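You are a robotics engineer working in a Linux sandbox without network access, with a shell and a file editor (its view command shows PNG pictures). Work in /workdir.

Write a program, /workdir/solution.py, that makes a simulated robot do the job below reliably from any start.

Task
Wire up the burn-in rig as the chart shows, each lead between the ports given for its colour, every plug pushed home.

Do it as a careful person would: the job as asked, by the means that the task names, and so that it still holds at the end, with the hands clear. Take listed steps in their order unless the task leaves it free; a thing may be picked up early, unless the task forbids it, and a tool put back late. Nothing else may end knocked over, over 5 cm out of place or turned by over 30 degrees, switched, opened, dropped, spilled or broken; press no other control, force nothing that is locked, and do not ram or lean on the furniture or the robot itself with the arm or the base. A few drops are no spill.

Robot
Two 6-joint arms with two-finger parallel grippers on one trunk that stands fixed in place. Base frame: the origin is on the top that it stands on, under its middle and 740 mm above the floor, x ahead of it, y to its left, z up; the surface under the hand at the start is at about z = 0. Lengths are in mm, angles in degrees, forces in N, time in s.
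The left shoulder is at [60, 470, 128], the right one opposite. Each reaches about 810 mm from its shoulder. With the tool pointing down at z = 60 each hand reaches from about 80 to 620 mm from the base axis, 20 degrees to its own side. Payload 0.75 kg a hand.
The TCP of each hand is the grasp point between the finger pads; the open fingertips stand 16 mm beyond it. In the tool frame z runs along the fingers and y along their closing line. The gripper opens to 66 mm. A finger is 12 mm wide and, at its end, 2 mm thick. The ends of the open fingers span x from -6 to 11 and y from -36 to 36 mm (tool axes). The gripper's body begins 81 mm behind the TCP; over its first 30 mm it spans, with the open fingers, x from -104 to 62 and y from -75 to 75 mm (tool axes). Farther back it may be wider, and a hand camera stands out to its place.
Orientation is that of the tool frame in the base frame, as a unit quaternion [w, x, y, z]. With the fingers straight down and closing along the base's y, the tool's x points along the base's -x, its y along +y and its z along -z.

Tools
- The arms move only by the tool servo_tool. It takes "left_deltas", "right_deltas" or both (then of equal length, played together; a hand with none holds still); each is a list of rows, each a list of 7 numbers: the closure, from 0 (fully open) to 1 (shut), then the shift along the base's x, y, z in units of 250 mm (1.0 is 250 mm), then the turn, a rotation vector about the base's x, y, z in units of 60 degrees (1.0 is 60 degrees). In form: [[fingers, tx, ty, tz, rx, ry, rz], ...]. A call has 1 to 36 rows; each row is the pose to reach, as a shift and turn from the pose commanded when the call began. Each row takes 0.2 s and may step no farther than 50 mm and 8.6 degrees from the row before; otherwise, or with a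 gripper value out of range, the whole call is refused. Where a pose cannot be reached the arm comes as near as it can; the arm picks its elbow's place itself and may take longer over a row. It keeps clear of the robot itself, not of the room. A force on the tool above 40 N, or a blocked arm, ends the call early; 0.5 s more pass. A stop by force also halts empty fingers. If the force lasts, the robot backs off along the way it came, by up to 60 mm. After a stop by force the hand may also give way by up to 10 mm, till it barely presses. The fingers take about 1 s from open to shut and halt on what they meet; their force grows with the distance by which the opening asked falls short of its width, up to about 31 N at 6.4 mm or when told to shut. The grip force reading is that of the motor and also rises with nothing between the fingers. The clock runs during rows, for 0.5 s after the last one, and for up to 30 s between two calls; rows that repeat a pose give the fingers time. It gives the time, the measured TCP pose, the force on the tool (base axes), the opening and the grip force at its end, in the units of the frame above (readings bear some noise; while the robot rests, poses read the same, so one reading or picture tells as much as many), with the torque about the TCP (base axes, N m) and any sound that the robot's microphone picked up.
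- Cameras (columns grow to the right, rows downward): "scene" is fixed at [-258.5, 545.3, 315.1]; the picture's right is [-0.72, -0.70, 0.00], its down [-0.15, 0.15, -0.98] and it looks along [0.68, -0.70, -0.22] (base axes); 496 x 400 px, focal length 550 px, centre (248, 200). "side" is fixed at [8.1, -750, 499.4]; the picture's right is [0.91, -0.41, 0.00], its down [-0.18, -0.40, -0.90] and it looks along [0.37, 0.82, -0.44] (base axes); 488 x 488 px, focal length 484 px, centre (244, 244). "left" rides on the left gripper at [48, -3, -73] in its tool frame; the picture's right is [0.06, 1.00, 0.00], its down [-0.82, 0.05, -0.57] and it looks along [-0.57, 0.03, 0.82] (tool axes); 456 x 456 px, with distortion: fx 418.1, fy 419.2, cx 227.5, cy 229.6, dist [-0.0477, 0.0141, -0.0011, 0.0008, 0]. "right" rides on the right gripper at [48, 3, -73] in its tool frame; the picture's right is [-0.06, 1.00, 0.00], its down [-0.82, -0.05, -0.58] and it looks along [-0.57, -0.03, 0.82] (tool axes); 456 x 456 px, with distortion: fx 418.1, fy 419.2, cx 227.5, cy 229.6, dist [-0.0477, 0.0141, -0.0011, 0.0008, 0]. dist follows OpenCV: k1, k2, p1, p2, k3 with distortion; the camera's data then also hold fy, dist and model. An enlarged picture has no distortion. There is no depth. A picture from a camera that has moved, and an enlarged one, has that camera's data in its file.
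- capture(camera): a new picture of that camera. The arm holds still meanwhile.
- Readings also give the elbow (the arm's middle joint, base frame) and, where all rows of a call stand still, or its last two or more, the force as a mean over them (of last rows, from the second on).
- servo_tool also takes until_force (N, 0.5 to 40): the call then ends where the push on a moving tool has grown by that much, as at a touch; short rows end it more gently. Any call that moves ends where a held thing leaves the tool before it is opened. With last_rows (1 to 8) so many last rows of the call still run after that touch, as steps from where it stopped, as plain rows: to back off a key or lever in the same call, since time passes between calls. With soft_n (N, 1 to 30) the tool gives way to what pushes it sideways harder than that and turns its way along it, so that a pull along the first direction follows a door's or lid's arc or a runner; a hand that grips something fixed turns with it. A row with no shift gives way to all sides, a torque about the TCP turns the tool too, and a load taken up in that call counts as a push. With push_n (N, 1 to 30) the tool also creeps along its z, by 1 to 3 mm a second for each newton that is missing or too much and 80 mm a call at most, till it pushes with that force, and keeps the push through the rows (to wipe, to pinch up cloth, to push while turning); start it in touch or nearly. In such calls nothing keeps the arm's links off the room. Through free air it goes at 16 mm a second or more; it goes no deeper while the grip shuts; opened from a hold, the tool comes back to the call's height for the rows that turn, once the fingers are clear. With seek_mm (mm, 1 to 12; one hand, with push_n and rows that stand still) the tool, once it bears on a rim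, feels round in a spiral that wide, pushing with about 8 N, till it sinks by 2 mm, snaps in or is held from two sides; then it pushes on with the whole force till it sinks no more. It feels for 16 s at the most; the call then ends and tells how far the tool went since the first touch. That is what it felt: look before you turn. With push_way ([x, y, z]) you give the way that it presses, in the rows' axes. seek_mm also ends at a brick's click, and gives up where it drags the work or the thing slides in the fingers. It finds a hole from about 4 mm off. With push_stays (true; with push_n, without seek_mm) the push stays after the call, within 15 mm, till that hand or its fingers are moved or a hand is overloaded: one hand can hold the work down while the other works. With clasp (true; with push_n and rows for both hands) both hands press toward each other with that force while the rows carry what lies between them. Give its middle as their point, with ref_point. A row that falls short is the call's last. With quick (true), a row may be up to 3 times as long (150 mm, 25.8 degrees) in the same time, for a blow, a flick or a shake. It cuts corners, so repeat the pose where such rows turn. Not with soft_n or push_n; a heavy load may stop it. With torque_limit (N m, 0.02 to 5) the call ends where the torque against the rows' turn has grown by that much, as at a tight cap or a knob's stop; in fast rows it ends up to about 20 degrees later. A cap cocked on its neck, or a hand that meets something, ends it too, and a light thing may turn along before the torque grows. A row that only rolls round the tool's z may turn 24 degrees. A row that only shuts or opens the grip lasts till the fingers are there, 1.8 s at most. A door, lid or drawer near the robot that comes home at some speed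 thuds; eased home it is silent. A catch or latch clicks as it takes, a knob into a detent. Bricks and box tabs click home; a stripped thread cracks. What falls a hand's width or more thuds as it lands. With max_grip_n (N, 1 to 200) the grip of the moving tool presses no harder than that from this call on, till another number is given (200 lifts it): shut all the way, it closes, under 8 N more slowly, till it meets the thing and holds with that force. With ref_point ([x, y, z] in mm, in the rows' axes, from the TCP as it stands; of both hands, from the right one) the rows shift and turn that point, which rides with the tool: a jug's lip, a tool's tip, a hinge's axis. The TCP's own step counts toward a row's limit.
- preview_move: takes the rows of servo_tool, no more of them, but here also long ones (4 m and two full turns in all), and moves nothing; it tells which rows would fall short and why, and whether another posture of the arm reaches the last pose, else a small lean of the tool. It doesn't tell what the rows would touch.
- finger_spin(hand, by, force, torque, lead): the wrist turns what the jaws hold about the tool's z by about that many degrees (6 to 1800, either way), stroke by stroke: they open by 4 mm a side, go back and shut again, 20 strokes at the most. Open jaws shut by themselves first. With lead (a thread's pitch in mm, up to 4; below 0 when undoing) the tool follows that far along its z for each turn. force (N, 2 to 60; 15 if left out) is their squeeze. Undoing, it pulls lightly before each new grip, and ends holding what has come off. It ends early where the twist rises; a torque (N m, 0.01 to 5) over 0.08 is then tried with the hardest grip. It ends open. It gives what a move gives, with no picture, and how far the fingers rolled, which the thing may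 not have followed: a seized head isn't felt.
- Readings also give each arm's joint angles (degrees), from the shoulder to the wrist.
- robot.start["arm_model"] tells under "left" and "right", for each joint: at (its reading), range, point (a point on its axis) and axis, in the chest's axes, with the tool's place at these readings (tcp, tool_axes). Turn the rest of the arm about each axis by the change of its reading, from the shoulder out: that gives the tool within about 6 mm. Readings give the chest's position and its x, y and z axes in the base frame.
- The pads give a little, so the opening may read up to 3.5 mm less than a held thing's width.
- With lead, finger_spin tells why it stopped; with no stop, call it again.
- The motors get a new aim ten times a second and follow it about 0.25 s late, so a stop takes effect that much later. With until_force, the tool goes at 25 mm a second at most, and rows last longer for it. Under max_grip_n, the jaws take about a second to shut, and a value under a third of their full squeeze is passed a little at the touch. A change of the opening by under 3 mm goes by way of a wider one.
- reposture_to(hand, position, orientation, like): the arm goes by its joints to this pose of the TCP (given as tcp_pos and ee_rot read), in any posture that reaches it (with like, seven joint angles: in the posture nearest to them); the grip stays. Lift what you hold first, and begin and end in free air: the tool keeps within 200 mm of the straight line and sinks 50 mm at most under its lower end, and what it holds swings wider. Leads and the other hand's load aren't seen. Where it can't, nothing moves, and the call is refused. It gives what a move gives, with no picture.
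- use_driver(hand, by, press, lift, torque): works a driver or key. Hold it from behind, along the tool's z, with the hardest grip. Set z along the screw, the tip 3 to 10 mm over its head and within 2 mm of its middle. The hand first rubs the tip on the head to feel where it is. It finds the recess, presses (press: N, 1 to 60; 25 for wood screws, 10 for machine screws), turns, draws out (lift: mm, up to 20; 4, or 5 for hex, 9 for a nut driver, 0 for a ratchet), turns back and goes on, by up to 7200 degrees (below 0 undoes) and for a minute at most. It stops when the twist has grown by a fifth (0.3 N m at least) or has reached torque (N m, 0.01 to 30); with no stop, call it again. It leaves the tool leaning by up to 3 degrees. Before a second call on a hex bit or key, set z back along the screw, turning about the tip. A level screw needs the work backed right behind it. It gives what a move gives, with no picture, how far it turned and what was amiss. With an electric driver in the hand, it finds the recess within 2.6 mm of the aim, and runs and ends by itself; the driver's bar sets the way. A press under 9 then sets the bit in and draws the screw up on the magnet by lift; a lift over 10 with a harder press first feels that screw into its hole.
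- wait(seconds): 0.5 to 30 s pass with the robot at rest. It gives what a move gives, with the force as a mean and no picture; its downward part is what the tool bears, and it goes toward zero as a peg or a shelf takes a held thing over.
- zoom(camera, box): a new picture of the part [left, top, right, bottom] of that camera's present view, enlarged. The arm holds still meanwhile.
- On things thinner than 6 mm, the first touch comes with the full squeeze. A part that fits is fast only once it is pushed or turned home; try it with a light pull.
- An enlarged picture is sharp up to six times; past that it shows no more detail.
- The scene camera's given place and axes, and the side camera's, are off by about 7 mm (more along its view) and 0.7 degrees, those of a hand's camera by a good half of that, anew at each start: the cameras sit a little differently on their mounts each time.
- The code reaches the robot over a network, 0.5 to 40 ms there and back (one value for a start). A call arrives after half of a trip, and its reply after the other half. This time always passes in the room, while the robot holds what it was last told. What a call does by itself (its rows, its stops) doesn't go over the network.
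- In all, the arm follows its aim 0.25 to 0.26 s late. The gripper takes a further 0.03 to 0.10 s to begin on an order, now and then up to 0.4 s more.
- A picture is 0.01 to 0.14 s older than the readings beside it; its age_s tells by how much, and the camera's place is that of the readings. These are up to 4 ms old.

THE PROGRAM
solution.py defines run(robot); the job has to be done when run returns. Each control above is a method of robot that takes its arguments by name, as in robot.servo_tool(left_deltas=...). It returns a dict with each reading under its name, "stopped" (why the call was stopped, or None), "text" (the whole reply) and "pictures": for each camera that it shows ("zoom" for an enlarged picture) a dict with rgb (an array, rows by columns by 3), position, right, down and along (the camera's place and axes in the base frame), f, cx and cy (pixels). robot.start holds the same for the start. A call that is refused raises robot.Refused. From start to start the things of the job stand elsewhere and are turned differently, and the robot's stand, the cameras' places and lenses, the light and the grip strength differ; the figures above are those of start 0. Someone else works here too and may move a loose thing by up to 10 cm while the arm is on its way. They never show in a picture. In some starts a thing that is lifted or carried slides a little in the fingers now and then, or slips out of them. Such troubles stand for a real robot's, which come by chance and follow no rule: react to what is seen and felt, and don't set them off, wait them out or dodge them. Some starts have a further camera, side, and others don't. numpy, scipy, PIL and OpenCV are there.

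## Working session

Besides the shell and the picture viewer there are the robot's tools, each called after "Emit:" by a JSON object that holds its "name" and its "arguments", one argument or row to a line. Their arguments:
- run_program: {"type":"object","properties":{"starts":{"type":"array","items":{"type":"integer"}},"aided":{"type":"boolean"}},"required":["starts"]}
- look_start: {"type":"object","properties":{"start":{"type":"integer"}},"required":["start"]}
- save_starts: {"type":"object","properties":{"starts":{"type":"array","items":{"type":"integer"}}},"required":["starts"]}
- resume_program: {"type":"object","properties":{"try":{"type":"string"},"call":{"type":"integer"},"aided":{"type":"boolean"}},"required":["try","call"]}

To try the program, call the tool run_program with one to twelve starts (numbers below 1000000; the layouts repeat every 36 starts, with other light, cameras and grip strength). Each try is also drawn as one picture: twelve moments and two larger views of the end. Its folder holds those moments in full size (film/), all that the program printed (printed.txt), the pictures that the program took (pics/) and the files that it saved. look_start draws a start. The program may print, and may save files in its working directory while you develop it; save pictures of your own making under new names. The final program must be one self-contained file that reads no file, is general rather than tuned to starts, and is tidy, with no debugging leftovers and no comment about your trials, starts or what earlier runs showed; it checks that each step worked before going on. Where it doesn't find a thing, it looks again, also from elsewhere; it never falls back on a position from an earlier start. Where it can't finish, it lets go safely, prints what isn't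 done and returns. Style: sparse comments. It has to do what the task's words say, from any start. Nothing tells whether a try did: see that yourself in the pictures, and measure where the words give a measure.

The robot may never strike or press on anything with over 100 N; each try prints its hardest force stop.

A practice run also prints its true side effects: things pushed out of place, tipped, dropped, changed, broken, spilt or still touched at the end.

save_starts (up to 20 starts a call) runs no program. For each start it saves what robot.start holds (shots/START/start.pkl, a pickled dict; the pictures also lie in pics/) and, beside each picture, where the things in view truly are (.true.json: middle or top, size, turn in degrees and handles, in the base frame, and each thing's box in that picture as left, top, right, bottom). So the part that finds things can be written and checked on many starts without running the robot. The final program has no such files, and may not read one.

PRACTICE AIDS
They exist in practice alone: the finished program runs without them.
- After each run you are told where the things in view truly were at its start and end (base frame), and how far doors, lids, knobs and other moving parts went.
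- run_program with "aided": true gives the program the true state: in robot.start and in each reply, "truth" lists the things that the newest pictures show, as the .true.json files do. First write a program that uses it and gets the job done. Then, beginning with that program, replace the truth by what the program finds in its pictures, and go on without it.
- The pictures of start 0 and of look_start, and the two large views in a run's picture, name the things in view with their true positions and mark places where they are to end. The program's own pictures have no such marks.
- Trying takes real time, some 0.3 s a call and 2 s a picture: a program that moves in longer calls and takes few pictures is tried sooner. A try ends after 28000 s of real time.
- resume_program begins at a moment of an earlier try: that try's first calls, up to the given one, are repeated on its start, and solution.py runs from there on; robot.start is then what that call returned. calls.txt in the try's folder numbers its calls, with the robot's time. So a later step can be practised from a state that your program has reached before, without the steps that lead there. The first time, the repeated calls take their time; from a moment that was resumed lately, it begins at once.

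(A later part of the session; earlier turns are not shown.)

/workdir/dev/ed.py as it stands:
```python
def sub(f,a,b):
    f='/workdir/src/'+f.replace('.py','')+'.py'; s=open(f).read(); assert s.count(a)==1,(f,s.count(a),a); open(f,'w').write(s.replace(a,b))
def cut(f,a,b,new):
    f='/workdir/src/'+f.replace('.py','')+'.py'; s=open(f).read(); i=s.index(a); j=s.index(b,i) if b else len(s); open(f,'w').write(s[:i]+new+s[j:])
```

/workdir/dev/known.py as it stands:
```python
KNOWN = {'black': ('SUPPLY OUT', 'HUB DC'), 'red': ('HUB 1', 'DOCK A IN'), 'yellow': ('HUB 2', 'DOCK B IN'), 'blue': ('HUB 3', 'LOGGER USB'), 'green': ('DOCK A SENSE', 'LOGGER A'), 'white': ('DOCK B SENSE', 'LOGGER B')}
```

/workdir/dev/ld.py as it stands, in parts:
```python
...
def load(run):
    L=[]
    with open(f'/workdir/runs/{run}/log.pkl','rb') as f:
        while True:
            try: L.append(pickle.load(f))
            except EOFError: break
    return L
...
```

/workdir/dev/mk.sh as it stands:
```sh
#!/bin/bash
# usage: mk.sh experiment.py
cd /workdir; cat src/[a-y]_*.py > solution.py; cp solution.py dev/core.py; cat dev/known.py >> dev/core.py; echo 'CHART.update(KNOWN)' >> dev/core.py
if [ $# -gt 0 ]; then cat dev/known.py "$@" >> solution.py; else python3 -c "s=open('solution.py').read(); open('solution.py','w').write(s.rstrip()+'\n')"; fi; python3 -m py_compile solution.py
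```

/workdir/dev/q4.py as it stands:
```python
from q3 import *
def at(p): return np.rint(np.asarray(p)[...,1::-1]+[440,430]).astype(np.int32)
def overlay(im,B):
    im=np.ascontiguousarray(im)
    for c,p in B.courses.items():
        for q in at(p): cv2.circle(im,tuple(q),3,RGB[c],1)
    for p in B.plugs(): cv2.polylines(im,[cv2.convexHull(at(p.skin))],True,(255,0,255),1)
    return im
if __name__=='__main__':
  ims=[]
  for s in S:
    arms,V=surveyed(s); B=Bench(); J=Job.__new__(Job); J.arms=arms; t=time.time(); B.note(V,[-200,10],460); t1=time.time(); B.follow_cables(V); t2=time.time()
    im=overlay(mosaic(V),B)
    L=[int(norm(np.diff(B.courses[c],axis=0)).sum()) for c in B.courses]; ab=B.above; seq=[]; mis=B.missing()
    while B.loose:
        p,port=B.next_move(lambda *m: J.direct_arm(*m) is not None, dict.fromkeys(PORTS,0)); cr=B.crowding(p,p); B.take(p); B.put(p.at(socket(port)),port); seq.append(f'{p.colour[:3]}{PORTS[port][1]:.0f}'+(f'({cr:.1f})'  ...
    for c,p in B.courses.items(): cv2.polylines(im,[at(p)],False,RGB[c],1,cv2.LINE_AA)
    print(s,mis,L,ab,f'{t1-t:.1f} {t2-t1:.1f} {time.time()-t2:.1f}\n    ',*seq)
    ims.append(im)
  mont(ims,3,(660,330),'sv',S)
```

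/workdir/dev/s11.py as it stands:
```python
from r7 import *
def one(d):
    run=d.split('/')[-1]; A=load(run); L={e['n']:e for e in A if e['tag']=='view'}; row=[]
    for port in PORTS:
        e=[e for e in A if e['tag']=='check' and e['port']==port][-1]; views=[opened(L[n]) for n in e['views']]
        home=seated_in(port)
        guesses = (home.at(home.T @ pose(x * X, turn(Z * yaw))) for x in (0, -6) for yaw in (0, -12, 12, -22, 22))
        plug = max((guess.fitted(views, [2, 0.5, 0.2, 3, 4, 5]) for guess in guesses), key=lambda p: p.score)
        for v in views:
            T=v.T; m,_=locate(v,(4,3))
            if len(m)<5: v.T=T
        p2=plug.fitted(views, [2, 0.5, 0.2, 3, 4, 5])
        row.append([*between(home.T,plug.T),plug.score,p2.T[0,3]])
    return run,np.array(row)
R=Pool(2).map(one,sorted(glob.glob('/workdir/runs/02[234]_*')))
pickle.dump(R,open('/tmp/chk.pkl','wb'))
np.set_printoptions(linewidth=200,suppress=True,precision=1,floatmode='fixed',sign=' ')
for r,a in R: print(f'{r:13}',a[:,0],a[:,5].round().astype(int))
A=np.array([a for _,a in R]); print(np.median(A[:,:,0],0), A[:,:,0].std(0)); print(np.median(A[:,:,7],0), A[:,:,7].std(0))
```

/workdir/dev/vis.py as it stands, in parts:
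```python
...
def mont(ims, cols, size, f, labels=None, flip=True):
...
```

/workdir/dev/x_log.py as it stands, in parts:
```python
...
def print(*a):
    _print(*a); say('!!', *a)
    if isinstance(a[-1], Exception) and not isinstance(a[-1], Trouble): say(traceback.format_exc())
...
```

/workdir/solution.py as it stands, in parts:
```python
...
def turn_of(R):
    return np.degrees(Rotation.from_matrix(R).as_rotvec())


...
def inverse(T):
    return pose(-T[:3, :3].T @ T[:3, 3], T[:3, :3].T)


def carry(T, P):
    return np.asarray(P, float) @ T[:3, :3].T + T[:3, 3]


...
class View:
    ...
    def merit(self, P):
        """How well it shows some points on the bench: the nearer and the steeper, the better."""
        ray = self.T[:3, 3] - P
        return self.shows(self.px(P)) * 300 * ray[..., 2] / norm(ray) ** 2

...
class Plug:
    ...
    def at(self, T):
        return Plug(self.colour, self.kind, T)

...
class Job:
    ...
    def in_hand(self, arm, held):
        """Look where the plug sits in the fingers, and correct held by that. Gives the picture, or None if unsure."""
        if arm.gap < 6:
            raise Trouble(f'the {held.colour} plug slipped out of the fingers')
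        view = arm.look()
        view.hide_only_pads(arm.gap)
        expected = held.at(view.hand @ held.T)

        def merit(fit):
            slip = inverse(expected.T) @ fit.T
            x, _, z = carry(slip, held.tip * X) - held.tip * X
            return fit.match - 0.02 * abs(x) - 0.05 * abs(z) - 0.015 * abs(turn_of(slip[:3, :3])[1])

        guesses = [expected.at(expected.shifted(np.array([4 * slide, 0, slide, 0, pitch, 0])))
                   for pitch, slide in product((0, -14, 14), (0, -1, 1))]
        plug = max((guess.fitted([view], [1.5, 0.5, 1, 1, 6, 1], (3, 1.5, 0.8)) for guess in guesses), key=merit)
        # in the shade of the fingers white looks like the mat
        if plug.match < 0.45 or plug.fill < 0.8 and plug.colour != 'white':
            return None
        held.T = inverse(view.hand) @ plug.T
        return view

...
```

```bash
cd /workdir/dev; python3 - <<'EOF'
from ed import *
cut('g_job', "        def merit(fit):", "        guesses = [expected.at(",
'''        def merit(fit):
            """Only a very good match is believed if it means that the plug has slid far."""
            slip = inverse(expected.T) @ fit.T
            x, _, z = abs(carry(slip, held.tip * X) - held.tip * X)
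            return fit.match + fit.match ** 8 / 2 - 0.02 * x - 0.05 * z - 0.015 * abs(turn_of(slip[:3, :3])[1])

''')
EOF
cd /workdir; awk 'length>120' src/*.py; dev/mk.sh; wc -l solution.py; grep -n "pickle\|open(\|KNOWN\|truth\|print(" solution.py; python3 -m pyflakes solution.py 2>&1 | head; grep -n "#" solution.py | cut -c1-150; cd dev; sed -i 's/02\[234\]/026/' s11.py; python3 s11.py
```

```text
1886 solution.py
1871:                print('Trying again:', trouble)
1882:        print('Stopped:', trouble)
1886:        print('Not done:', ', '.join(todo) or 'the last check of the plugs')
python3.13: No module named pyflakes
21:# how the chart prints each lead's colour, against white paper
25:# the two ports of each lead, filled in when the chart is read
27:# port: kind, y, and the width, y and z of its label
44:# plug: length, width, height and corner radius of its body, length of its metal tip
47:# length of the boot behind a plug; radius and length of a cable
49:# box: grey of its case, grey of its print
51:# lettering on the lids: box, text, x, y, width, height
60:# openings of the fingers: the widest, and one that holds a plug hard but cannot crush a cable
62:# the edge of a fingertip in the hand's frame, and how fast the finger widens and thickens from there
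474:    # spread of the unknowns: base pose, camera mount, joint zeros, joint gains
476:    # why the arm trails its command: offset of the commanded pose, joint friction, sag, and a rest that drifts
1390:    # middle and reach of the bench
1392:    # shifts of a plug: to nudge it clear, to park it out of another lead's way, to bring it within reach of an arm
1396:    # what each hand's camera looks at to cover the bench: x, y, distance, lean, yaw
1409:        # a fit that has too little to go on ends in one of the last three
1636:        # a light touch shows whether a cable is caught too; if so, take hold above it
1673:        # in the shade of the fingers white looks like the mat
1700:                # the snap comes a little short of home
1743:            # a plug on edge is tipped over, one way or the other
026_start180  [ 0.7  0.8  0.6  0.7 -0.0  0.5  0.5  0.4  0.0  0.5  0.3  0.3] [-1  1  0  0  0  0  0  0  0  0  0  0]
026_start189  [ 1.5  0.6  0.3  0.4  0.4  0.7  0.5  0.6  0.6  0.5  0.3  0.1] [ 0  0  2  0  0  0  0  0  0  0 -1 -1]
026_start193  [ 3.0  0.7  0.7  0.5 -0.1  0.6  0.7  0.5  0.3  0.4  0.0 -0.1] [ 0  0  0  0  2  0  0  0  0  0 -1  0]
026_start195  [ 0.8  0.7  0.7  0.9  0.1  0.6  0.3  0.5 -0.0  0.6  0.5  0.5] [ 0  0  0  0 -2  0  0  0  0  0 -1  0]
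026_start197  [ 0.9  0.5  0.5  0.9  0.7  0.5  0.8  0.4  0.2  0.7 -0.0 -0.1] [-1  0  0  0  0  0 -1  0  0  1 -1  0]
026_start199  [ 0.8  0.6  0.5  0.7  0.2  0.5  0.3  0.4  0.1  0.1 -0.1  0.0] [ 0  0  0  0  1  0  0  0  0  1 -1  0]
026_start200  [ 1.5  0.5  0.7  0.5  0.5  0.3  0.2  0.3  0.2  0.5 -0.1  0.1] [ 0 -1  0  0  0  0 -1  0  0  0 -1  0]
026_start201  [ 0.8  0.2  0.4  0.5  0.4  0.6  0.8  0.5  0.6  0.7  0.0  0.3] [ 0  1  0  0  0  0 -1  0  0  0 -1  0]
026_start204  [ 1.5  0.6  0.5  0.7  0.8  0.7  0.2  0.6  0.3  0.6  0.4  0.2] [ 0  0  0  0  0  0  0  0  0  0  0  0]
026_start205  [ 2.0  0.8  0.4  0.5 -0.2 -0.3  0.6  0.6  0.3  0.5  0.3  0.4] [ 0  0 -1  0  1  2 -1  0  0 -1  0  0]
026_start209  [ 0.9  0.5  0.2  0.4  0.5  0.2  0.4 -0.2 -0.1 -0.0 -0.1  0.1] [ 3 -1  1  0  0  1 -1 -5  0 -2 -1  0]
026_start212  [ 1.2  0.8  0.1  0.9  0.8  0.5  0.7  0.3  0.1  0.6  0.6  0.2] [-1  0  4 -1 -1  0  0  0  0  0 -1  0]
[ 1.0  0.6  0.5  0.6  0.4  0.5  0.5  0.4  0.2  0.5  0.1  0.1] [ 0.6  0.2  0.2  0.2  0.3  0.3  0.2  0.2  0.2  0.2  0.2  0.2]
[ 2.9  0.7  0.5  0.4  0.2  0.3  0.3  0.3  0.1  0.5  0.1  0.2] [ 0.8  0.2  0.2  0.2  0.3  0.2  0.1  0.1  0.1  0.2  0.2  0.3]
```

```bash
cd /workdir; tail -16 solution.py; md5sum solution.py; cp solution.py old/solution_final_a.py; python3 -c "
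import random
random.seed(5)
for b in range(3): print([36*random.randrange(10,27000)+l for l in range(b,36,3)])"
```

```text
                print('Trying again:', trouble)
                self.recover()
        return False


def run(robot):
    job, done = Job(robot), False
    try:
        done = job.run()
        job.use(None)
    except job.faults as trouble:
        print('Stopped:', trouble)
        job.recover()
    if not done:
        todo = [f'no plug in {port}' for port in PORTS if port not in job.bench.seated]
        print('Not done:', ', '.join(todo) or 'the last check of the plugs')
7bcb2f710278fc50985cb4fc3967a854  solution.py
[735156, 301683, 875382, 423297, 938388, 814839, 873162, 769521, 625632, 34587, 549642, 915729]
[294121, 765904, 61531, 185374, 133897, 438928, 553699, 291226, 449521, 641800, 120667, 677410]
[294482, 15809, 862892, 256007, 481838, 330065, 215156, 903659, 459782, 188633, 899168, 940715]
```

Emit:
{"name": "run_program", "arguments": {
  "starts": [735156,301683,875382,423297,938388,814839,873162,769521,625632,34587,549642,915729]
}}

```text
start 735156: the program ran to its end; ended at 1042 s after 644 calls; force stops 0; side effects: none; picture: runs/027_start735156/film.png
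truly, at the start (base frame, mm): black lead middle [270.0, 74.0, 2.0]; black plug middle [379.0, 124.0, 6.0], turned -76.0 degrees; black plug middle [390.0, 79.0, 6.0], turned -76.0 degrees; red lead middle [244.0, -205.0, 2.0]; red plug middle [340.0, -131.0, 5.0], turned -64.0 degrees; red plug middle [361.0, -172.0, 5.0], turned -64.0 degrees; yellow lead middle [280.0, 270.0, 2.0]; yellow plug middle [389.0, 222.0, 5.0], turned -125.0 degrees; yellow plug middle [363.0, 184.0, 5.0], turned -125.0 degrees; blue lead middle [238.0, -278.0, 2.0]; blue plug middle [345.0, -222.0, 5.0], turned -74.0 degrees; blue plug middle [358.0, -266.0, 5.0], turned -74.0 degrees; green lead middle [276.0, -64.0, 2.0]; green plug middle [377.0, 5.0, 5.0], turned -67.0 degrees; green plug middle [395.0, -38.0, 5.0], turned -67.0 degrees; white lead middle [311.0, -340.0, 2.0]
truly, at the end (base frame, mm): black lead middle [343.0, 145.0, 13.0]; black plug middle [460.0, 170.0, 24.0], turned -90.0 degrees; black plug middle [461.0, 111.0, 24.0], turned -90.0 degrees; red lead middle [349.0, -21.0, 10.0]; red plug middle [459.0, 69.0, 24.0], turned -89.0 degrees; red plug middle [460.0, -67.0, 24.0], turned -90.0 degrees; yellow lead middle [352.0, -66.0, 14.0]; yellow plug middle [459.0, 27.0, 24.0], turned -90.0 degrees; yellow plug middle [460.0, -159.0, 24.0], turned -90.0 degrees; blue lead middle [360.0, -139.0, 10.0]; blue plug middle [459.0, -15.0, 23.0], turned -90.0 degrees; blue plug middle [460.0, -254.0, 24.0], turned -90.0 degrees; green lead middle [354.0, -193.0, 12.0]; green plug middle [464.0, -109.0, 24.0], turned -90.0 degrees; green plug middle [464.0, -296.0, 24.0], turned -90.0 degrees; white lead middle [345.0, -268.0, 10.0]

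start 301683: the program ran to its end; ended at 1548 s after 928 calls; force stops 0; side effects: none; picture: runs/027_start301683/film.png
truly, at the start (base frame, mm): black lead middle [252.0, 173.0, 4.0]; black plug middle [369.0, 133.0, 6.0], turned -122.0 degrees; black plug middle [341.0, 99.0, 6.0], turned -113.0 degrees; red lead middle [309.0, -59.0, 2.0]; red plug middle [428.0, -79.0, 5.0], turned -111.0 degrees; red plug middle [413.0, -122.0, 5.0], turned -111.0 degrees; yellow lead middle [299.0, 182.0, 4.0]; yellow plug middle [401.0, 241.0, 5.0], turned -76.0 degrees; yellow plug middle [419.0, 197.0, 5.0], turned -71.0 degrees; blue lead middle [226.0, -209.0, 2.0]; blue plug middle [328.0, -146.0, 5.0], turned -69.0 degrees; blue plug middle [346.0, -188.0, 5.0], turned -69.0 degrees; green lead middle [254.0, 44.0, 2.0]; green plug middle [371.0, 11.0, 5.0], turned -117.0 degrees; green plug middle [350.0, -31.0, 5.0], turned -117.0 degrees; white lead middle [268.0, -317.0, 2.0]
truly, at the end (base frame, mm): black lead middle [401.0, 153.0, 13.0]; black plug middle [461.0, 161.0, 24.0], turned -90.0 degrees; black plug middle [461.0, 220.0, 24.0], turned -90.0 degrees; red lead middle [387.0, 104.0, 12.0]; red plug middle [459.0, 119.0, 24.0], turned -90.0 degrees; red plug middle [459.0, -15.0, 24.0], turned -99.0 degrees; yellow lead middle [391.0, 40.0, 15.0]; yellow plug middle [459.0, 77.0, 24.0], turned -90.0 degrees; yellow plug middle [459.0, -107.0, 24.0], turned -101.0 degrees; blue lead middle [360.0, -91.0, 12.0]; blue plug middle [459.0, 35.0, 24.0], turned -89.0 degrees; blue plug middle [460.0, -204.0, 24.0], turned -90.0 degrees; green lead middle [362.0, -126.0, 10.0]; green plug middle [464.0, -59.0, 24.0], turned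 -90.0 degrees; green plug middle [464.0, -246.0, 24.0], turned -90.0 degrees; white lead middle [345.0, -217.0, 12.0]
Trying again: the fingers closed to 6.2 mm on the black plug

start 875382: the program ran to its end; ended at 1074 s after 662 calls; force stops 0; side effects: none; picture: runs/027_start875382/film.png
truly, at the start (base frame, mm): black lead middle [245.0, 66.0, 2.0]; black plug middle [369.0, 64.0, 6.0], turned -93.0 degrees; black plug middle [353.0, 24.0, 6.0], turned -102.0 degrees; red lead middle [245.0, -161.0, 3.0]; red plug middle [359.0, -117.0, 5.0], turned -79.0 degrees; red plug middle [366.0, -163.0, 5.0], turned -80.0 degrees; yellow lead middle [239.0, 129.0, 3.0]; yellow plug middle [345.0, 176.0, 5.0], turned -73.0 degrees; yellow plug middle [360.0, 133.0, 5.0], turned -79.0 degrees; blue lead middle [312.0, -205.0, 2.0]; blue plug middle [427.0, -164.0, 5.0], turned -84.0 degrees; blue plug middle [432.0, -209.0, 5.0], turned -84.0 degrees; green lead middle [304.0, -131.0, 2.0]; green plug middle [411.0, -71.0, 5.0], turned -72.0 degrees; green plug middle [425.0, -115.0, 5.0], turned -72.0 degrees; white lead middle [253.0, -270.0, 2.0]
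truly, at the end (base frame, mm): black lead middle [344.0, 145.0, 11.0]; black plug middle [461.0, 170.0, 24.0], turned -90.0 degrees; black plug middle [461.0, 111.0, 24.0], turned -90.0 degrees; red lead middle [348.0, -18.0, 12.0]; red plug middle [459.0, 69.0, 24.0], turned -90.0 degrees; red plug middle [460.0, -67.0, 24.0], turned -90.0 degrees; yellow lead middle [362.0, -43.0, 15.0]; yellow plug middle [459.0, 27.0, 24.0], turned -90.0 degrees; yellow plug middle [460.0, -159.0, 24.0], turned -91.0 degrees; blue lead middle [356.0, -125.0, 11.0]; blue plug middle [459.0, -15.0, 24.0], turned -89.0 degrees; blue plug middle [459.0, -251.0, 24.0], turned -104.0 degrees; green lead middle [367.0, -169.0, 15.0]; green plug middle [463.0, -109.0, 24.0], turned -90.0 degrees; green plug middle [464.0, -296.0, 24.0], turned -91.0 degrees; white lead middle [345.0, -270.0, 11.0]

start 423297: the program ran to its end; ended at 1120 s after 686 calls; force stops 0; side effects: none; picture: runs/027_start423297/film.png
truly, at the start (base frame, mm): black lead middle [290.0, 166.0, 2.0]; black plug middle [410.0, 175.0, 6.0], turned -97.0 degrees; black plug middle [404.0, 130.0, 6.0], turned -97.0 degrees; red lead middle [268.0, -113.0, 4.0]; red plug middle [363.0, -51.0, 5.0], turned -55.0 degrees; red plug middle [390.0, -88.0, 5.0], turned -56.0 degrees; yellow lead middle [266.0, 236.0, 2.0]; yellow plug middle [380.0, 271.0, 5.0], turned -84.0 degrees; yellow plug middle [385.0, 225.0, 5.0], turned -84.0 degrees; blue lead middle [191.0, -144.0, 2.0]; blue plug middle [312.0, -139.0, 5.0], turned -99.0 degrees; blue plug middle [306.0, -184.0, 5.0], turned -99.0 degrees; green lead middle [205.0, 80.0, 2.0]; green plug middle [322.0, 115.0, 5.0],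 turned -84.0 degrees; green plug middle [327.0, 69.0, 5.0], turned -84.0 degrees; white lead middle [228.0, -266.0, 2.0]
truly, at the end (base frame, mm): black lead middle [344.0, 186.0, 11.0]; black plug middle [461.0, 220.0, 24.0], turned -90.0 degrees; black plug middle [460.0, 161.0, 24.0], turned -90.0 degrees; red lead middle [345.0, 53.0, 11.0]; red plug middle [459.0, 119.0, 24.0], turned -87.0 degrees; red plug middle [460.0, -17.0, 24.0], turned -90.0 degrees; yellow lead middle [352.0, -15.0, 13.0]; yellow plug middle [459.0, 77.0, 24.0], turned -90.0 degrees; yellow plug middle [460.0, -109.0, 24.0], turned -90.0 degrees; blue lead middle [358.0, -85.0, 12.0]; blue plug middle [459.0, 35.0, 24.0], turned -89.0 degrees; blue plug middle [460.0, -204.0, 24.0], turned -90.0 degrees; green lead middle [353.0, -151.0, 11.0]; green plug middle [463.0, -59.0, 24.0], turned -90.0 degrees; green plug middle [464.0, -246.0, 24.0], turned -90.0 degrees; white lead middle [345.0, -221.0, 11.0]

start 938388: the program ran to its end; ended at 1258 s after 765 calls; force stops 0; side effects: none; picture: runs/027_start938388/film.png
truly, at the start (base frame, mm): black lead middle [301.0, 70.0, 2.0]; black plug middle [421.0, 77.0, 6.0], turned -98.0 degrees; black plug middle [415.0, 31.0, 6.0], turned -98.0 degrees; red lead middle [288.0, -140.0, 2.0]; red plug middle [408.0, -130.0, 5.0], turned -92.0 degrees; red plug middle [405.0, -176.0, 5.0], turned -97.0 degrees; yellow lead middle [315.0, 208.0, 2.0]; yellow plug middle [430.0, 178.0, 5.0], turned -116.0 degrees; yellow plug middle [410.0, 136.0, 5.0], turned -116.0 degrees; blue lead middle [212.0, -241.0, 4.0]; blue plug middle [322.0, -189.0, 5.0], turned -75.0 degrees; blue plug middle [331.0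, -232.0, 5.0], turned -77.0 degrees; green lead middle [234.0, -83.0, 3.0]; green plug middle [336.0, -18.0, 5.0], turned -66.0 degrees; green plug middle [354.0, -60.0, 5.0], turned -70.0 degrees; white lead middle [225.0, -239.0, 4.0]
truly, at the end (base frame, mm): black lead middle [344.0, 144.0, 12.0]; black plug middle [461.0, 170.0, 24.0], turned -90.0 degrees; black plug middle [461.0, 111.0, 24.0], turned -89.0 degrees; red lead middle [348.0, -14.0, 12.0]; red plug middle [459.0, 69.0, 24.0], turned -90.0 degrees; red plug middle [460.0, -67.0, 24.0], turned -90.0 degrees; yellow lead middle [354.0, -54.0, 11.0]; yellow plug middle [459.0, 27.0, 24.0], turned -90.0 degrees; yellow plug middle [460.0, -159.0, 24.0], turned -90.0 degrees; blue lead middle [362.0, -149.0, 12.0]; blue plug middle [460.0, -15.0, 24.0], turned -90.0 degrees; blue plug middle [460.0, -254.0, 24.0], turned -90.0 degrees; green lead middle [354.0, -204.0, 9.0]; green plug middle [463.0, -109.0, 24.0], turned -90.0 degrees; green plug middle [463.0, -296.0, 24.0], turned -90.0 degrees; white lead middle [363.0, -232.0, 11.0]

start 814839: the program ran to its end; ended at 1226 s after 764 calls; force stops 0; side effects: none; picture: runs/027_start814839/film.png
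truly, at the start (base frame, mm): black lead middle [258.0, 75.0, 2.0]; black plug middle [367.0, 127.0, 6.0], turned -76.0 degrees; black plug middle [378.0, 82.0, 6.0], turned -76.0 degrees; red lead middle [316.0, -79.0, 2.0]; red plug middle [435.0, -63.0, 5.0], turned -93.0 degrees; red plug middle [433.0, -109.0, 5.0], turned -94.0 degrees; yellow lead middle [236.0, 237.0, 2.0]; yellow plug middle [353.0, 223.0, 5.0], turned -108.0 degrees; yellow plug middle [340.0, 179.0, 5.0], turned -108.0 degrees; blue lead middle [225.0, -205.0, 3.0]; blue plug middle [326.0, -138.0, 5.0], turned -68.0 degrees; blue plug middle [342.0, -180.0, 5.0], turned -73.0 degrees; green lead middle [279.0, 1.0, 2.0]; green plug middle [396.0, 37.0, 5.0], turned -83.0 degrees; green plug middle [401.0, -9.0, 5.0], turned -83.0 degrees; white lead middle [239.0, -262.0, 3.0]
truly, at the end (base frame, mm): black lead middle [344.0, 195.0, 11.0]; black plug middle [461.0, 220.0, 24.0], turned -90.0 degrees; black plug middle [461.0, 161.0, 24.0], turned -90.0 degrees; red lead middle [365.0, 10.0, 12.0]; red plug middle [459.0, 119.0, 24.0], turned -90.0 degrees; red plug middle [460.0, -17.0, 24.0], turned -90.0 degrees; yellow lead middle [352.0, -15.0, 14.0]; yellow plug middle [459.0, 77.0, 24.0], turned -90.0 degrees; yellow plug middle [460.0, -109.0, 24.0], turned -90.0 degrees; blue lead middle [361.0, -78.0, 13.0]; blue plug middle [459.0, 35.0, 23.0], turned -92.0 degrees; blue plug middle [460.0, -204.0, 24.0], turned -90.0 degrees; green lead middle [361.0, -129.0, 14.0]; green plug middle [464.0, -59.0, 24.0], turned -90.0 degrees; green plug middle [464.0, -246.0, 24.0], turned -91.0 degrees; white lead middle [354.0, -194.0, 13.0]
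Trying again: the right arm was stopped: stopped in row 4 (right hand): the held thing left the tool; the commanded pose is now the measured one

start 873162: the program ran to its end; ended at 1410 s after 794 calls; force stops 0; side effects: none; picture: runs/027_start873162/film.png
truly, at the start (base frame, mm): black lead middle [209.0, 61.0, 2.0]; black plug middle [327.0, 43.0, 6.0], turned -110.0 degrees; black plug middle [312.0, 0.0, 6.0], turned -110.0 degrees; red lead middle [187.0, -217.0, 5.0]; red plug middle [288.0, -155.0, 5.0], turned -73.0 degrees; red plug middle [308.0, -196.0, 5.0], turned -68.0 degrees; yellow lead middle [191.0, 177.0, 2.0]; yellow plug middle [307.0, 154.0, 5.0], turned -112.0 degrees; yellow plug middle [290.0, 111.0, 5.0], turned -112.0 degrees; blue lead middle [263.0, -226.0, 2.0]; blue plug middle [378.0, -261.0, 5.0], turned -118.0 degrees; blue plug middle [357.0, -302.0, 5.0], turned -116.0 degrees; green lead middle [237.0, -115.0, 2.0]; green plug middle [345.0, -60.0, 5.0], turned -74.0 degrees; green plug middle [358.0, -104.0, 5.0], turned -74.0 degrees; white lead middle [140.0, -266.0, 3.0]
truly, at the end (base frame, mm): black lead middle [293.0, 93.0, 12.0]; black plug middle [411.0, 120.0, 24.0], turned -90.0 degrees; black plug middle [411.0, 61.0, 24.0], turned -90.0 degrees; red lead middle [320.0, -100.0, 14.0]; red plug middle [409.0, 19.0, 24.0], turned -89.0 degrees; red plug middle [410.0, -117.0, 24.0], turned -90.0 degrees; yellow lead middle [302.0, -115.0, 15.0]; yellow plug middle [409.0, -23.0, 24.0], turned -90.0 degrees; yellow plug middle [410.0, -209.0, 24.0], turned -90.0 degrees; blue lead middle [317.0, -172.0, 12.0]; blue plug middle [409.0, -65.0, 24.0], turned -90.0 degrees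; blue plug middle [410.0, -304.0, 24.0], turned -90.0 degrees; green lead middle [305.0, -241.0, 11.0]; green plug middle [414.0, -159.0, 24.0], turned -90.0 degrees; green plug middle [414.0, -346.0, 24.0], turned -90.0 degrees; white lead middle [295.0, -322.0, 10.0]
Trying again: the fingers closed to 2.0 mm on the white plug

start 769521: the program ran to its end; ended at 1262 s after 751 calls; force stops 0; side effects: none; picture: runs/027_start769521/film.png
truly, at the start (base frame, mm): black lead middle [235.0, 142.0, 2.0]; black plug middle [355.0, 130.0, 6.0], turned -107.0 degrees; black plug middle [342.0, 86.0, 6.0], turned -107.0 degrees; red lead middle [299.0, -94.0, 2.0]; red plug middle [413.0, -63.0, 5.0], turned -79.0 degrees; red plug middle [422.0, -108.0, 5.0], turned -79.0 degrees; yellow lead middle [250.0, 278.0, 2.0]; yellow plug middle [369.0, 277.0, 5.0], turned -102.0 degrees; yellow plug middle [360.0, 232.0, 5.0], turned -102.0 degrees; blue lead middle [237.0, -149.0, 2.0]; blue plug middle [357.0, -132.0, 5.0], turned -93.0 degrees; blue plug middle [355.0, -178.0, 5.0], turned -93.0 degrees; green lead middle [310.0, 38.0, 2.0]; green plug middle [431.0, 28.0, 5.0], turned -105.0 degrees; green plug middle [419.0, -16.0, 5.0], turned -105.0 degrees; white lead middle [249.0, -335.0, 2.0]
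truly, at the end (base frame, mm): black lead middle [343.0, 191.0, 12.0]; black plug middle [460.0, 220.0, 24.0], turned -89.0 degrees; black plug middle [461.0, 161.0, 24.0], turned -90.0 degrees; red lead middle [346.0, 41.0, 9.0]; red plug middle [459.0, 119.0, 24.0], turned -90.0 degrees; red plug middle [460.0, -17.0, 24.0], turned -89.0 degrees; yellow lead middle [354.0, -9.0, 13.0]; yellow plug middle [459.0, 77.0, 24.0], turned -90.0 degrees; yellow plug middle [460.0, -109.0, 24.0], turned -90.0 degrees; blue lead middle [361.0, -95.0, 14.0]; blue plug middle [459.0, 35.0, 24.0], turned -90.0 degrees; blue plug middle [460.0, -204.0, 24.0], turned -90.0 degrees; green lead middle [371.0, -115.0, 14.0]; green plug middle [463.0, -59.0, 24.0], turned -90.0 degrees; green plug middle [464.0, -246.0, 24.0], turned -90.0 degrees; white lead middle [345.0, -216.0, 12.0]

start 625632: the program ran to its end; ended at 1124 s after 680 calls; force stops 0; side effects: none; picture: runs/027_start625632/film.png
truly, at the start (base frame, mm): black lead middle [274.0, 124.0, 2.0]; black plug middle [395.0, 140.0, 6.0], turned -93.0 degrees; black plug middle [388.0, 95.0, 6.0], turned -97.0 degrees; red lead middle [264.0, -51.0, 2.0]; red plug middle [384.0, -55.0, 5.0], turned -103.0 degrees; red plug middle [375.0, -100.0, 5.0], turned -103.0 degrees; yellow lead middle [193.0, 102.0, 4.0]; yellow plug middle [302.0, 115.0, 5.0], turned -102.0 degrees; yellow plug middle [313.0, 58.0, 5.0], turned -110.0 degrees; blue lead middle [282.0, -212.0, 2.0]; blue plug middle [397.0, -174.0, 5.0], turned -82.0 degrees; blue plug middle [402.0, -220.0, 5.0], turned -81.0 degrees; green lead middle [297.0, 44.0, 2.0]; green plug middle [410.0, 62.0, 5.0], turned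 -95.0 degrees; green plug middle [422.0, 13.0, 5.0], turned -102.0 degrees; white lead middle [204.0, -278.0, 2.0]
truly, at the end (base frame, mm): black lead middle [344.0, 194.0, 12.0]; black plug middle [461.0, 220.0, 24.0], turned -90.0 degrees; black plug middle [461.0, 161.0, 24.0], turned -89.0 degrees; red lead middle [345.0, 49.0, 10.0]; red plug middle [459.0, 119.0, 24.0], turned -90.0 degrees; red plug middle [460.0, -17.0, 24.0], turned -90.0 degrees; yellow lead middle [352.0, -15.0, 12.0]; yellow plug middle [459.0, 77.0, 24.0], turned -89.0 degrees; yellow plug middle [460.0, -109.0, 24.0], turned -90.0 degrees; blue lead middle [362.0, -91.0, 13.0]; blue plug middle [459.0, 35.0, 24.0], turned -90.0 degrees; blue plug middle [460.0, -204.0, 24.0], turned -90.0 degrees; green lead middle [353.0, -149.0, 9.0]; green plug middle [463.0, -59.0, 24.0], turned -90.0 degrees; green plug middle [463.0, -246.0, 24.0], turned -90.0 degrees; white lead middle [345.0, -217.0, 11.0]

start 34587: the program ran to its end; ended at 1107 s after 672 calls; force stops 0; side effects: none; picture: runs/027_start34587/film.png
truly, at the start (base frame, mm): black lead middle [308.0, 120.0, 2.0]; black plug middle [428.0, 131.0, 6.0], turned -96.0 degrees; black plug middle [422.0, 85.0, 6.0], turned -94.0 degrees; red lead middle [265.0, -111.0, 2.0]; red plug middle [386.0, -104.0, 5.0], turned -97.0 degrees; red plug middle [380.0, -149.0, 5.0], turned -98.0 degrees; yellow lead middle [234.0, 138.0, 3.0]; yellow plug middle [351.0, 172.0, 5.0], turned -84.0 degrees; yellow plug middle [349.0, 127.0, 5.0], turned -84.0 degrees; blue lead middle [267.0, -215.0, 2.0]; blue plug middle [387.0, -227.0, 5.0], turned -107.0 degrees; blue plug middle [374.0, -271.0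, 5.0], turned -107.0 degrees; green lead middle [284.0, 31.0, 2.0]; green plug middle [397.0, -14.0, 5.0], turned -122.0 degrees; green plug middle [373.0, -53.0, 5.0], turned -122.0 degrees; white lead middle [303.0, -331.0, 2.0]
truly, at the end (base frame, mm): black lead middle [344.0, 145.0, 11.0]; black plug middle [461.0, 170.0, 24.0], turned -90.0 degrees; black plug middle [461.0, 111.0, 24.0], turned -90.0 degrees; red lead middle [351.0, -25.0, 11.0]; red plug middle [459.0, 69.0, 25.0], turned -89.0 degrees; red plug middle [460.0, -67.0, 24.0], turned -90.0 degrees; yellow lead middle [359.0, -48.0, 11.0]; yellow plug middle [459.0, 27.0, 24.0], turned -90.0 degrees; yellow plug middle [460.0, -159.0, 24.0], turned -92.0 degrees; blue lead middle [361.0, -140.0, 11.0]; blue plug middle [459.0, -15.0, 24.0], turned -90.0 degrees; blue plug middle [460.0, -254.0, 24.0], turned -90.0 degrees; green lead middle [365.0, -173.0, 11.0]; green plug middle [463.0, -109.0, 24.0], turned -90.0 degrees; green plug middle [463.0, -296.0, 24.0], turned -91.0 degrees; white lead middle [345.0, -267.0, 11.0]

start 549642: the program ran to its end; ended at 1539 s after 889 calls; force stops 0; side effects: none; picture: runs/027_start549642/film.png
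truly, at the start (base frame, mm): black lead middle [248.0, 103.0, 3.0]; black plug middle [366.0, 125.0, 6.0], turned -90.0 degrees; black plug middle [366.0, 76.0, 6.0], turned -91.0 degrees; red lead middle [261.0, -54.0, 2.0]; red plug middle [381.0, -45.0, 5.0], turned -97.0 degrees; red plug middle [376.0, -91.0, 5.0], turned -97.0 degrees; yellow lead middle [249.0, 155.0, 3.0]; yellow plug middle [353.0, 217.0, 5.0], turned -70.0 degrees; yellow plug middle [359.0, 183.0, 5.0], turned -59.0 degrees; blue lead middle [280.0, -144.0, 2.0]; blue plug middle [398.0, -167.0, 5.0], turned -112.0 degrees; blue plug middle [381.0, -210.0, 5.0], turned -112.0 degrees; green lead middle [308.0, 121.0, 3.0]; green plug middle [418.0, 162.0, 5.0], turned -83.0 degrees; green plug middle [434.0, 121.0, 5.0], turned -83.0 degrees; white lead middle [264.0, -212.0, 2.0]
truly, at the end (base frame, mm): black lead middle [344.0, 192.0, 9.0]; black plug middle [461.0, 220.0, 24.0], turned -90.0 degrees; black plug middle [461.0, 161.0, 24.0], turned -89.0 degrees; red lead middle [353.0, 28.0, 12.0]; red plug middle [459.0, 119.0, 24.0], turned -90.0 degrees; red plug middle [460.0, -17.0, 23.0], turned -89.0 degrees; yellow lead middle [358.0, -17.0, 11.0]; yellow plug middle [459.0, 77.0, 24.0], turned -90.0 degrees; yellow plug middle [460.0, -109.0, 24.0], turned -90.0 degrees; blue lead middle [376.0, -55.0, 12.0]; blue plug middle [459.0, 35.0, 24.0], turned -91.0 degrees; blue plug middle [460.0, -204.0, 24.0], turned -92.0 degrees; green lead middle [368.0, -119.0, 16.0]; green plug middle [463.0, -59.0, 24.0], turned -90.0 degrees; green plug middle [463.0, -246.0, 24.0], turned -90.0 degrees; white lead middle [345.0, -220.0, 11.0]
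Trying again: the fingers closed to 3.0 mm on the black plug

start 915729: the program ran to its end; ended at 1223 s after 756 calls; force stops 0; side effects: none; picture: runs/027_start915729/film.png
truly, at the start (base frame, mm): black lead middle [317.0, 207.0, 4.0]; black plug middle [431.0, 169.0, 6.0], turned -119.0 degrees; black plug middle [408.0, 129.0, 6.0], turned -119.0 degrees; red lead middle [222.0, -90.0, 2.0]; red plug middle [333.0, -43.0, 5.0], turned -78.0 degrees; red plug middle [343.0, -88.0, 5.0], turned -78.0 degrees; yellow lead middle [279.0, 206.0, 3.0]; yellow plug middle [382.0, 276.0, 5.0], turned -67.0 degrees; yellow plug middle [384.0, 240.0, 5.0], turned -57.0 degrees; blue lead middle [167.0, -184.0, 2.0]; blue plug middle [281.0, -144.0, 5.0], turned -82.0 degrees; blue plug middle [288.0, -189.0, 5.0], turned -82.0 degrees; green lead middle [287.0, 7.0, 2.0]; green plug middle [398.0, 56.0, 5.0], turned -77.0 degrees; green plug middle [409.0, 11.0, 5.0], turned -77.0 degrees; white lead middle [285.0, -245.0, 2.0]
truly, at the end (base frame, mm): black lead middle [344.0, 193.0, 11.0]; black plug middle [461.0, 220.0, 24.0], turned -90.0 degrees; black plug middle [461.0, 161.0, 24.0], turned -90.0 degrees; red lead middle [345.0, 47.0, 11.0]; red plug middle [459.0, 119.0, 24.0], turned -89.0 degrees; red plug middle [460.0, -17.0, 24.0], turned -90.0 degrees; yellow lead middle [352.0, -16.0, 13.0]; yellow plug middle [459.0, 77.0, 24.0], turned -90.0 degrees; yellow plug middle [460.0, -109.0, 24.0], turned -90.0 degrees; blue lead middle [358.0, -85.0, 14.0]; blue plug middle [459.0, 35.0, 25.0], turned -90.0 degrees; blue plug middle [460.0, -204.0, 24.0], turned -90.0 degrees; green lead middle [353.0, -151.0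, 11.0]; green plug middle [463.0, -59.0, 24.0], turned -90.0 degrees; green plug middle [463.0, -246.0, 24.0], turned -90.0 degrees; white lead middle [345.0, -218.0, 10.0]
```

```bash
cd /workdir; for s in 301683 875382; do ls runs/027_start$s/pics | grep png | tail -50 | tr '\n' ' '; echo; tail -5 runs/027_start$s/calls.txt | cut -c1-250; done; cat dev/sm.py | head -30; cat dev/r7.py | head -30
```

```text
777_right.png 779_right.png 788_right.png 801_right.png 814_right.png 829_right.png 845_right.png 847_right.png 849_right.png 851_right.png 853_right.png 855_right.png 857_right.png 870_right.png 880_right.png 882_right.png 884_right.png 886_right.png 888_right.png 891_left.png 893_left.png 895_left.png 897_left.png 900_right.png 902_right.png 904_right.png 906_right.png 914_right.png 926_right.png 928_right.png 930_right.png 932_right.png 934_right.png 936_right.png 938_right.png 946_right.png 959_right.png 961_right.png 963_right.png 965_right.png 968_right.png 970_right.png 972_right.png 974_right.png 977_left.png 979_left.png 981_left.png 983_left.png 985_left.png 987_left.png 
924 1542.4 s servo_tool
925 1542.5 s capture
926 1545.5 s servo_tool
927 1545.6 s capture
928 1548.4 s servo_tool
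565_right.png 567_right.png 569_right.png 571_right.png 573_right.png 576_left.png 578_left.png 580_left.png 582_left.png 584_left.png 586_left.png 588_left.png 591_left.png 601_left.png 615_right.png 617_right.png 619_right.png 621_right.png 624_right.png 626_right.png 628_right.png 636_right.png 647_right.png 649_right.png 662_right.png 664_right.png 666_right.png 668_right.png 670_right.png 672_right.png 675_left.png 677_left.png 679_left.png 681_left.png 683_left.png 685_left.png 687_left.png 689_left.png 692_left.png 694_left.png 696_left.png 698_left.png 701_right.png 703_right.png 705_right.png 707_right.png 709_right.png 711_right.png 713_right.png 715_right.png 
658 1067.7 s servo_tool
659 1067.7 s capture
660 1070.8 s servo_tool
661 1070.9 s capture
662 1073.6 s servo_tool
"""sm.py RUN [n...]: mosaics of the surveys"""
from q4 import *
def surveys(run):
    A=load(run); L={e['n']:e for e in A if e['tag']=='view'}
    return L,{e['n']:e for e in A if e['tag']=='survey'},A
def bench_of(e):
    B=Bench(); B.loose=[Plug(*p) for p in e['loose']]; B.seated={k:seated_in(k) for k in e['seated']}; B.courses=dict(e['courses']); B.under=e.get('under',B.under); return B
def pic(L,e,over=True):
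    im=np.ascontiguousarray(mosaic([opened(L[n]) for n in e['views']],4))
    if over:
        for p in bench_of(e).loose: cv2.polylines(im,[cv2.convexHull(at(p.skin))],True,(255,0,255),1)
    return im[70:,110:-90][::-1,::-1]
if __name__=='__main__':
    ims=[];lab=[]
    for a in sys.argv[1:]:
        run,*ns=a.split(':'); L,S_,_=surveys(run)
        for n in (map(int,ns[0].split(',')) if ns else S_):
            ims.append(pic(L,S_[n])); lab.append(f'{run[9:]} v{n}')
    mont(ims,3,(630,342),'sv',lab)
from sm import *
from multiprocessing import Pool
import glob
def groups(run):
    A=load(run); L={e['n']:e for e in A if e['tag']=='view'}; G=[]
    for e in A:
        if e['tag'] in('survey','clutter') and len(e['views'])>2: G.append(e['views'])
    import re
    for m in re.finditer(r'v(\d+)\] !! moved in inspect',open(f'/workdir/runs/{run}/say.txt').read()): n=int(m[1]); G.append([n-2,n-1,n])
    return L,sorted(G)
def seen(e):
    v=opened(e)
    for p in e['seated']: v.hidden=v.hidden|v.covered(Plug(*p).skin,2)
    return v
def where(V):
    if len(V)>3: return [-200,10],460
    return np.mean([carry(v.T,[0,0,175]) for v in V],0),100
def feats(p,views):
    P = carry(p.T, p.centre + p.core * lattice(np.linspace(-1, 1, 9), *[(-1, 0, 1)] * 2).reshape(-1, 3))
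    own = sum(sample(v.paints[p.colour], v.px(P)) @ v.shows(v.px(P)) for v in views)
    bare = sum(sample(v.bare, v.px(P)) @ v.shows(v.px(P)) for v in views)
    spill=[]
    for view in views:
        points, normals = p.outline(carry(inverse(p.T), view.T[:3, 3]), 3)
        uv = view.px(carry(p.T, points + 4.5 * normals)); spill.extend(sample(view.paints[p.colour], uv)[view.shows(uv)])
    Q=carry(p.T,-X*(p.length+np.arange(2,BOOT+7,2))[:,None])
    bt=sum(sample(v.bare,v.px(Q))@v.shows(v.px(Q)) for v in views)/max(sum(v.shows(v.px(Q)).sum() for v in views),1)
    return own/max(own+bare,.5*len(P)),np.mean(spill or [0]),1-bt
def crop(p,v):
    c=v.px(p.middle-6*p.T[:3,0]); s=v.f[0]/norm(v.T[:3,3]-p.middle); k=150/(70*s)
```

```bash
cd /workdir/dev; cat > u1.py <<'EOF'
from sm import *
import glob
ims=[];lab=[]
for a in sys.argv[1:]:
    run,ns=a.split(':')
    for n in ns.split(','):
        f=glob.glob(f'/workdir/runs/{run}/pics/{int(n):03d}_*.png')[0]; ims.append(cv2.imread(f)[...,::-1].copy()); lab.append(f'{run[9:]} {n}')
mont(ims,4,456,'sv',lab)
EOF
python3 u1.py 027_start301683:968,970,972,974,900,904,914,946 027_start875382:709,711,713,715
```

```text
(no output)
```

View /workdir/v/sv.png

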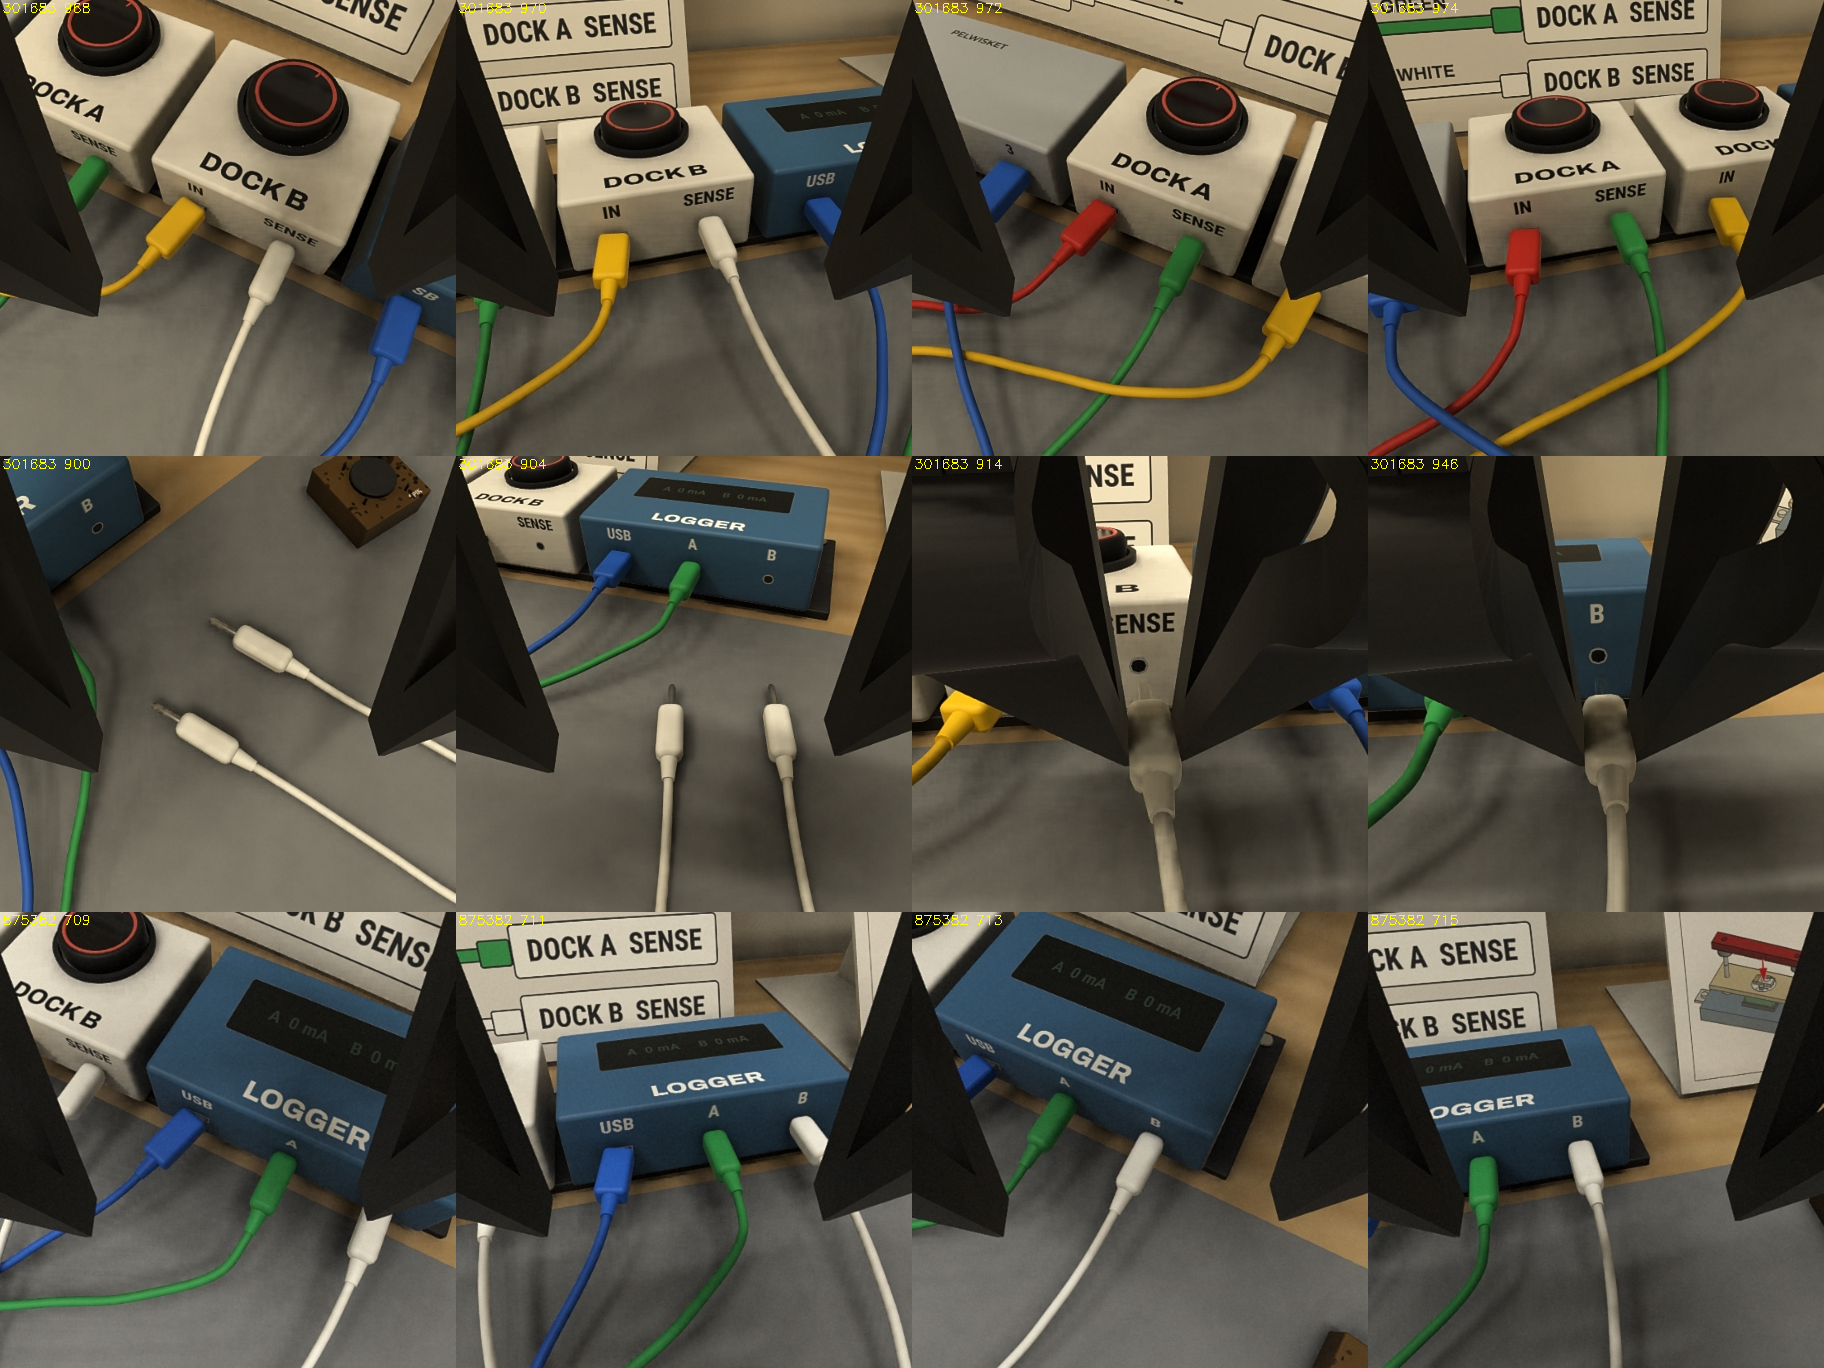

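```bash
cd /workdir; ls runs | sed 's/_.*//' | uniq -c | tr '\n' ' '; ls runs | grep -v start | head; grep -l "arm_model" dev/*.py; cat dev/x_common.py | head -30; python3 - <<'EOF'
import pickle,numpy as np
S=pickle.load(open('/workdir/shots/6/start.pkl','rb')); print(S.keys())
EOF
```

```text
      1 003       2 004       4 005       3 006       1 007       1 008       6 009       1 010       3 011      12 012      12 013       9 014       9 015       1 016       4 017       6 018       1 019       1 020       1 021      12 022      12 023      12 024       2 025      12 026      12 027 dev/core.py
dev/kin.py
import pickle, time
np.set_printoptions(linewidth=200, suppress=True, precision=2)
LOG = []
def keep(tag, view=None, **kw):
    if view is not None:
        kw.update({k: v for k, v in view.__dict__.items() if k not in ('rgb', 'grey', 'marks', 'hidden')}, rgb=view.rgb.astype(np.uint8))
    with open('log.pkl', 'ab') as f: pickle.dump(dict(tag=tag, **kw), f)
def setup(robot, side, ys):
    A = Arm(robot, side)
    views = [A.look(robot.start['pictures'][side])]
    for k, y in enumerate(ys):
        T = pose([-120 - 20 * (k % 2), y, 150 - 50 * (k % 2)], attitude(8 + 20 * (k % 2), 10 * (k % 3 - 1)))
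        A.move(T, hold=1); e = between(A.hand, T)
        views.append(A.look()); print(side, 'miss', e, 'marks', len(views[-1].marks))
    print('fingers', A.find_fingers(views), between(A.mount, A.camera_in_hand), A.x[:18])
    return A
dict_keys(['stopped', 'text', 'clock', 'left_tcp_pos', 'left_ee_rot', 'left_ft_force', 'left_ft_torque', 'left_finger_gap', 'left_grip_force', 'left_joint angles', 'left_elbow', 'right_tcp_pos', 'right_ee_rot', 'right_ft_force', 'right_ft_torque', 'right_finger_gap', 'right_grip_force', 'right_joint angles', 'right_elbow', 'chest position', 'chest axes', 'pictures', 'arm_model'])
```

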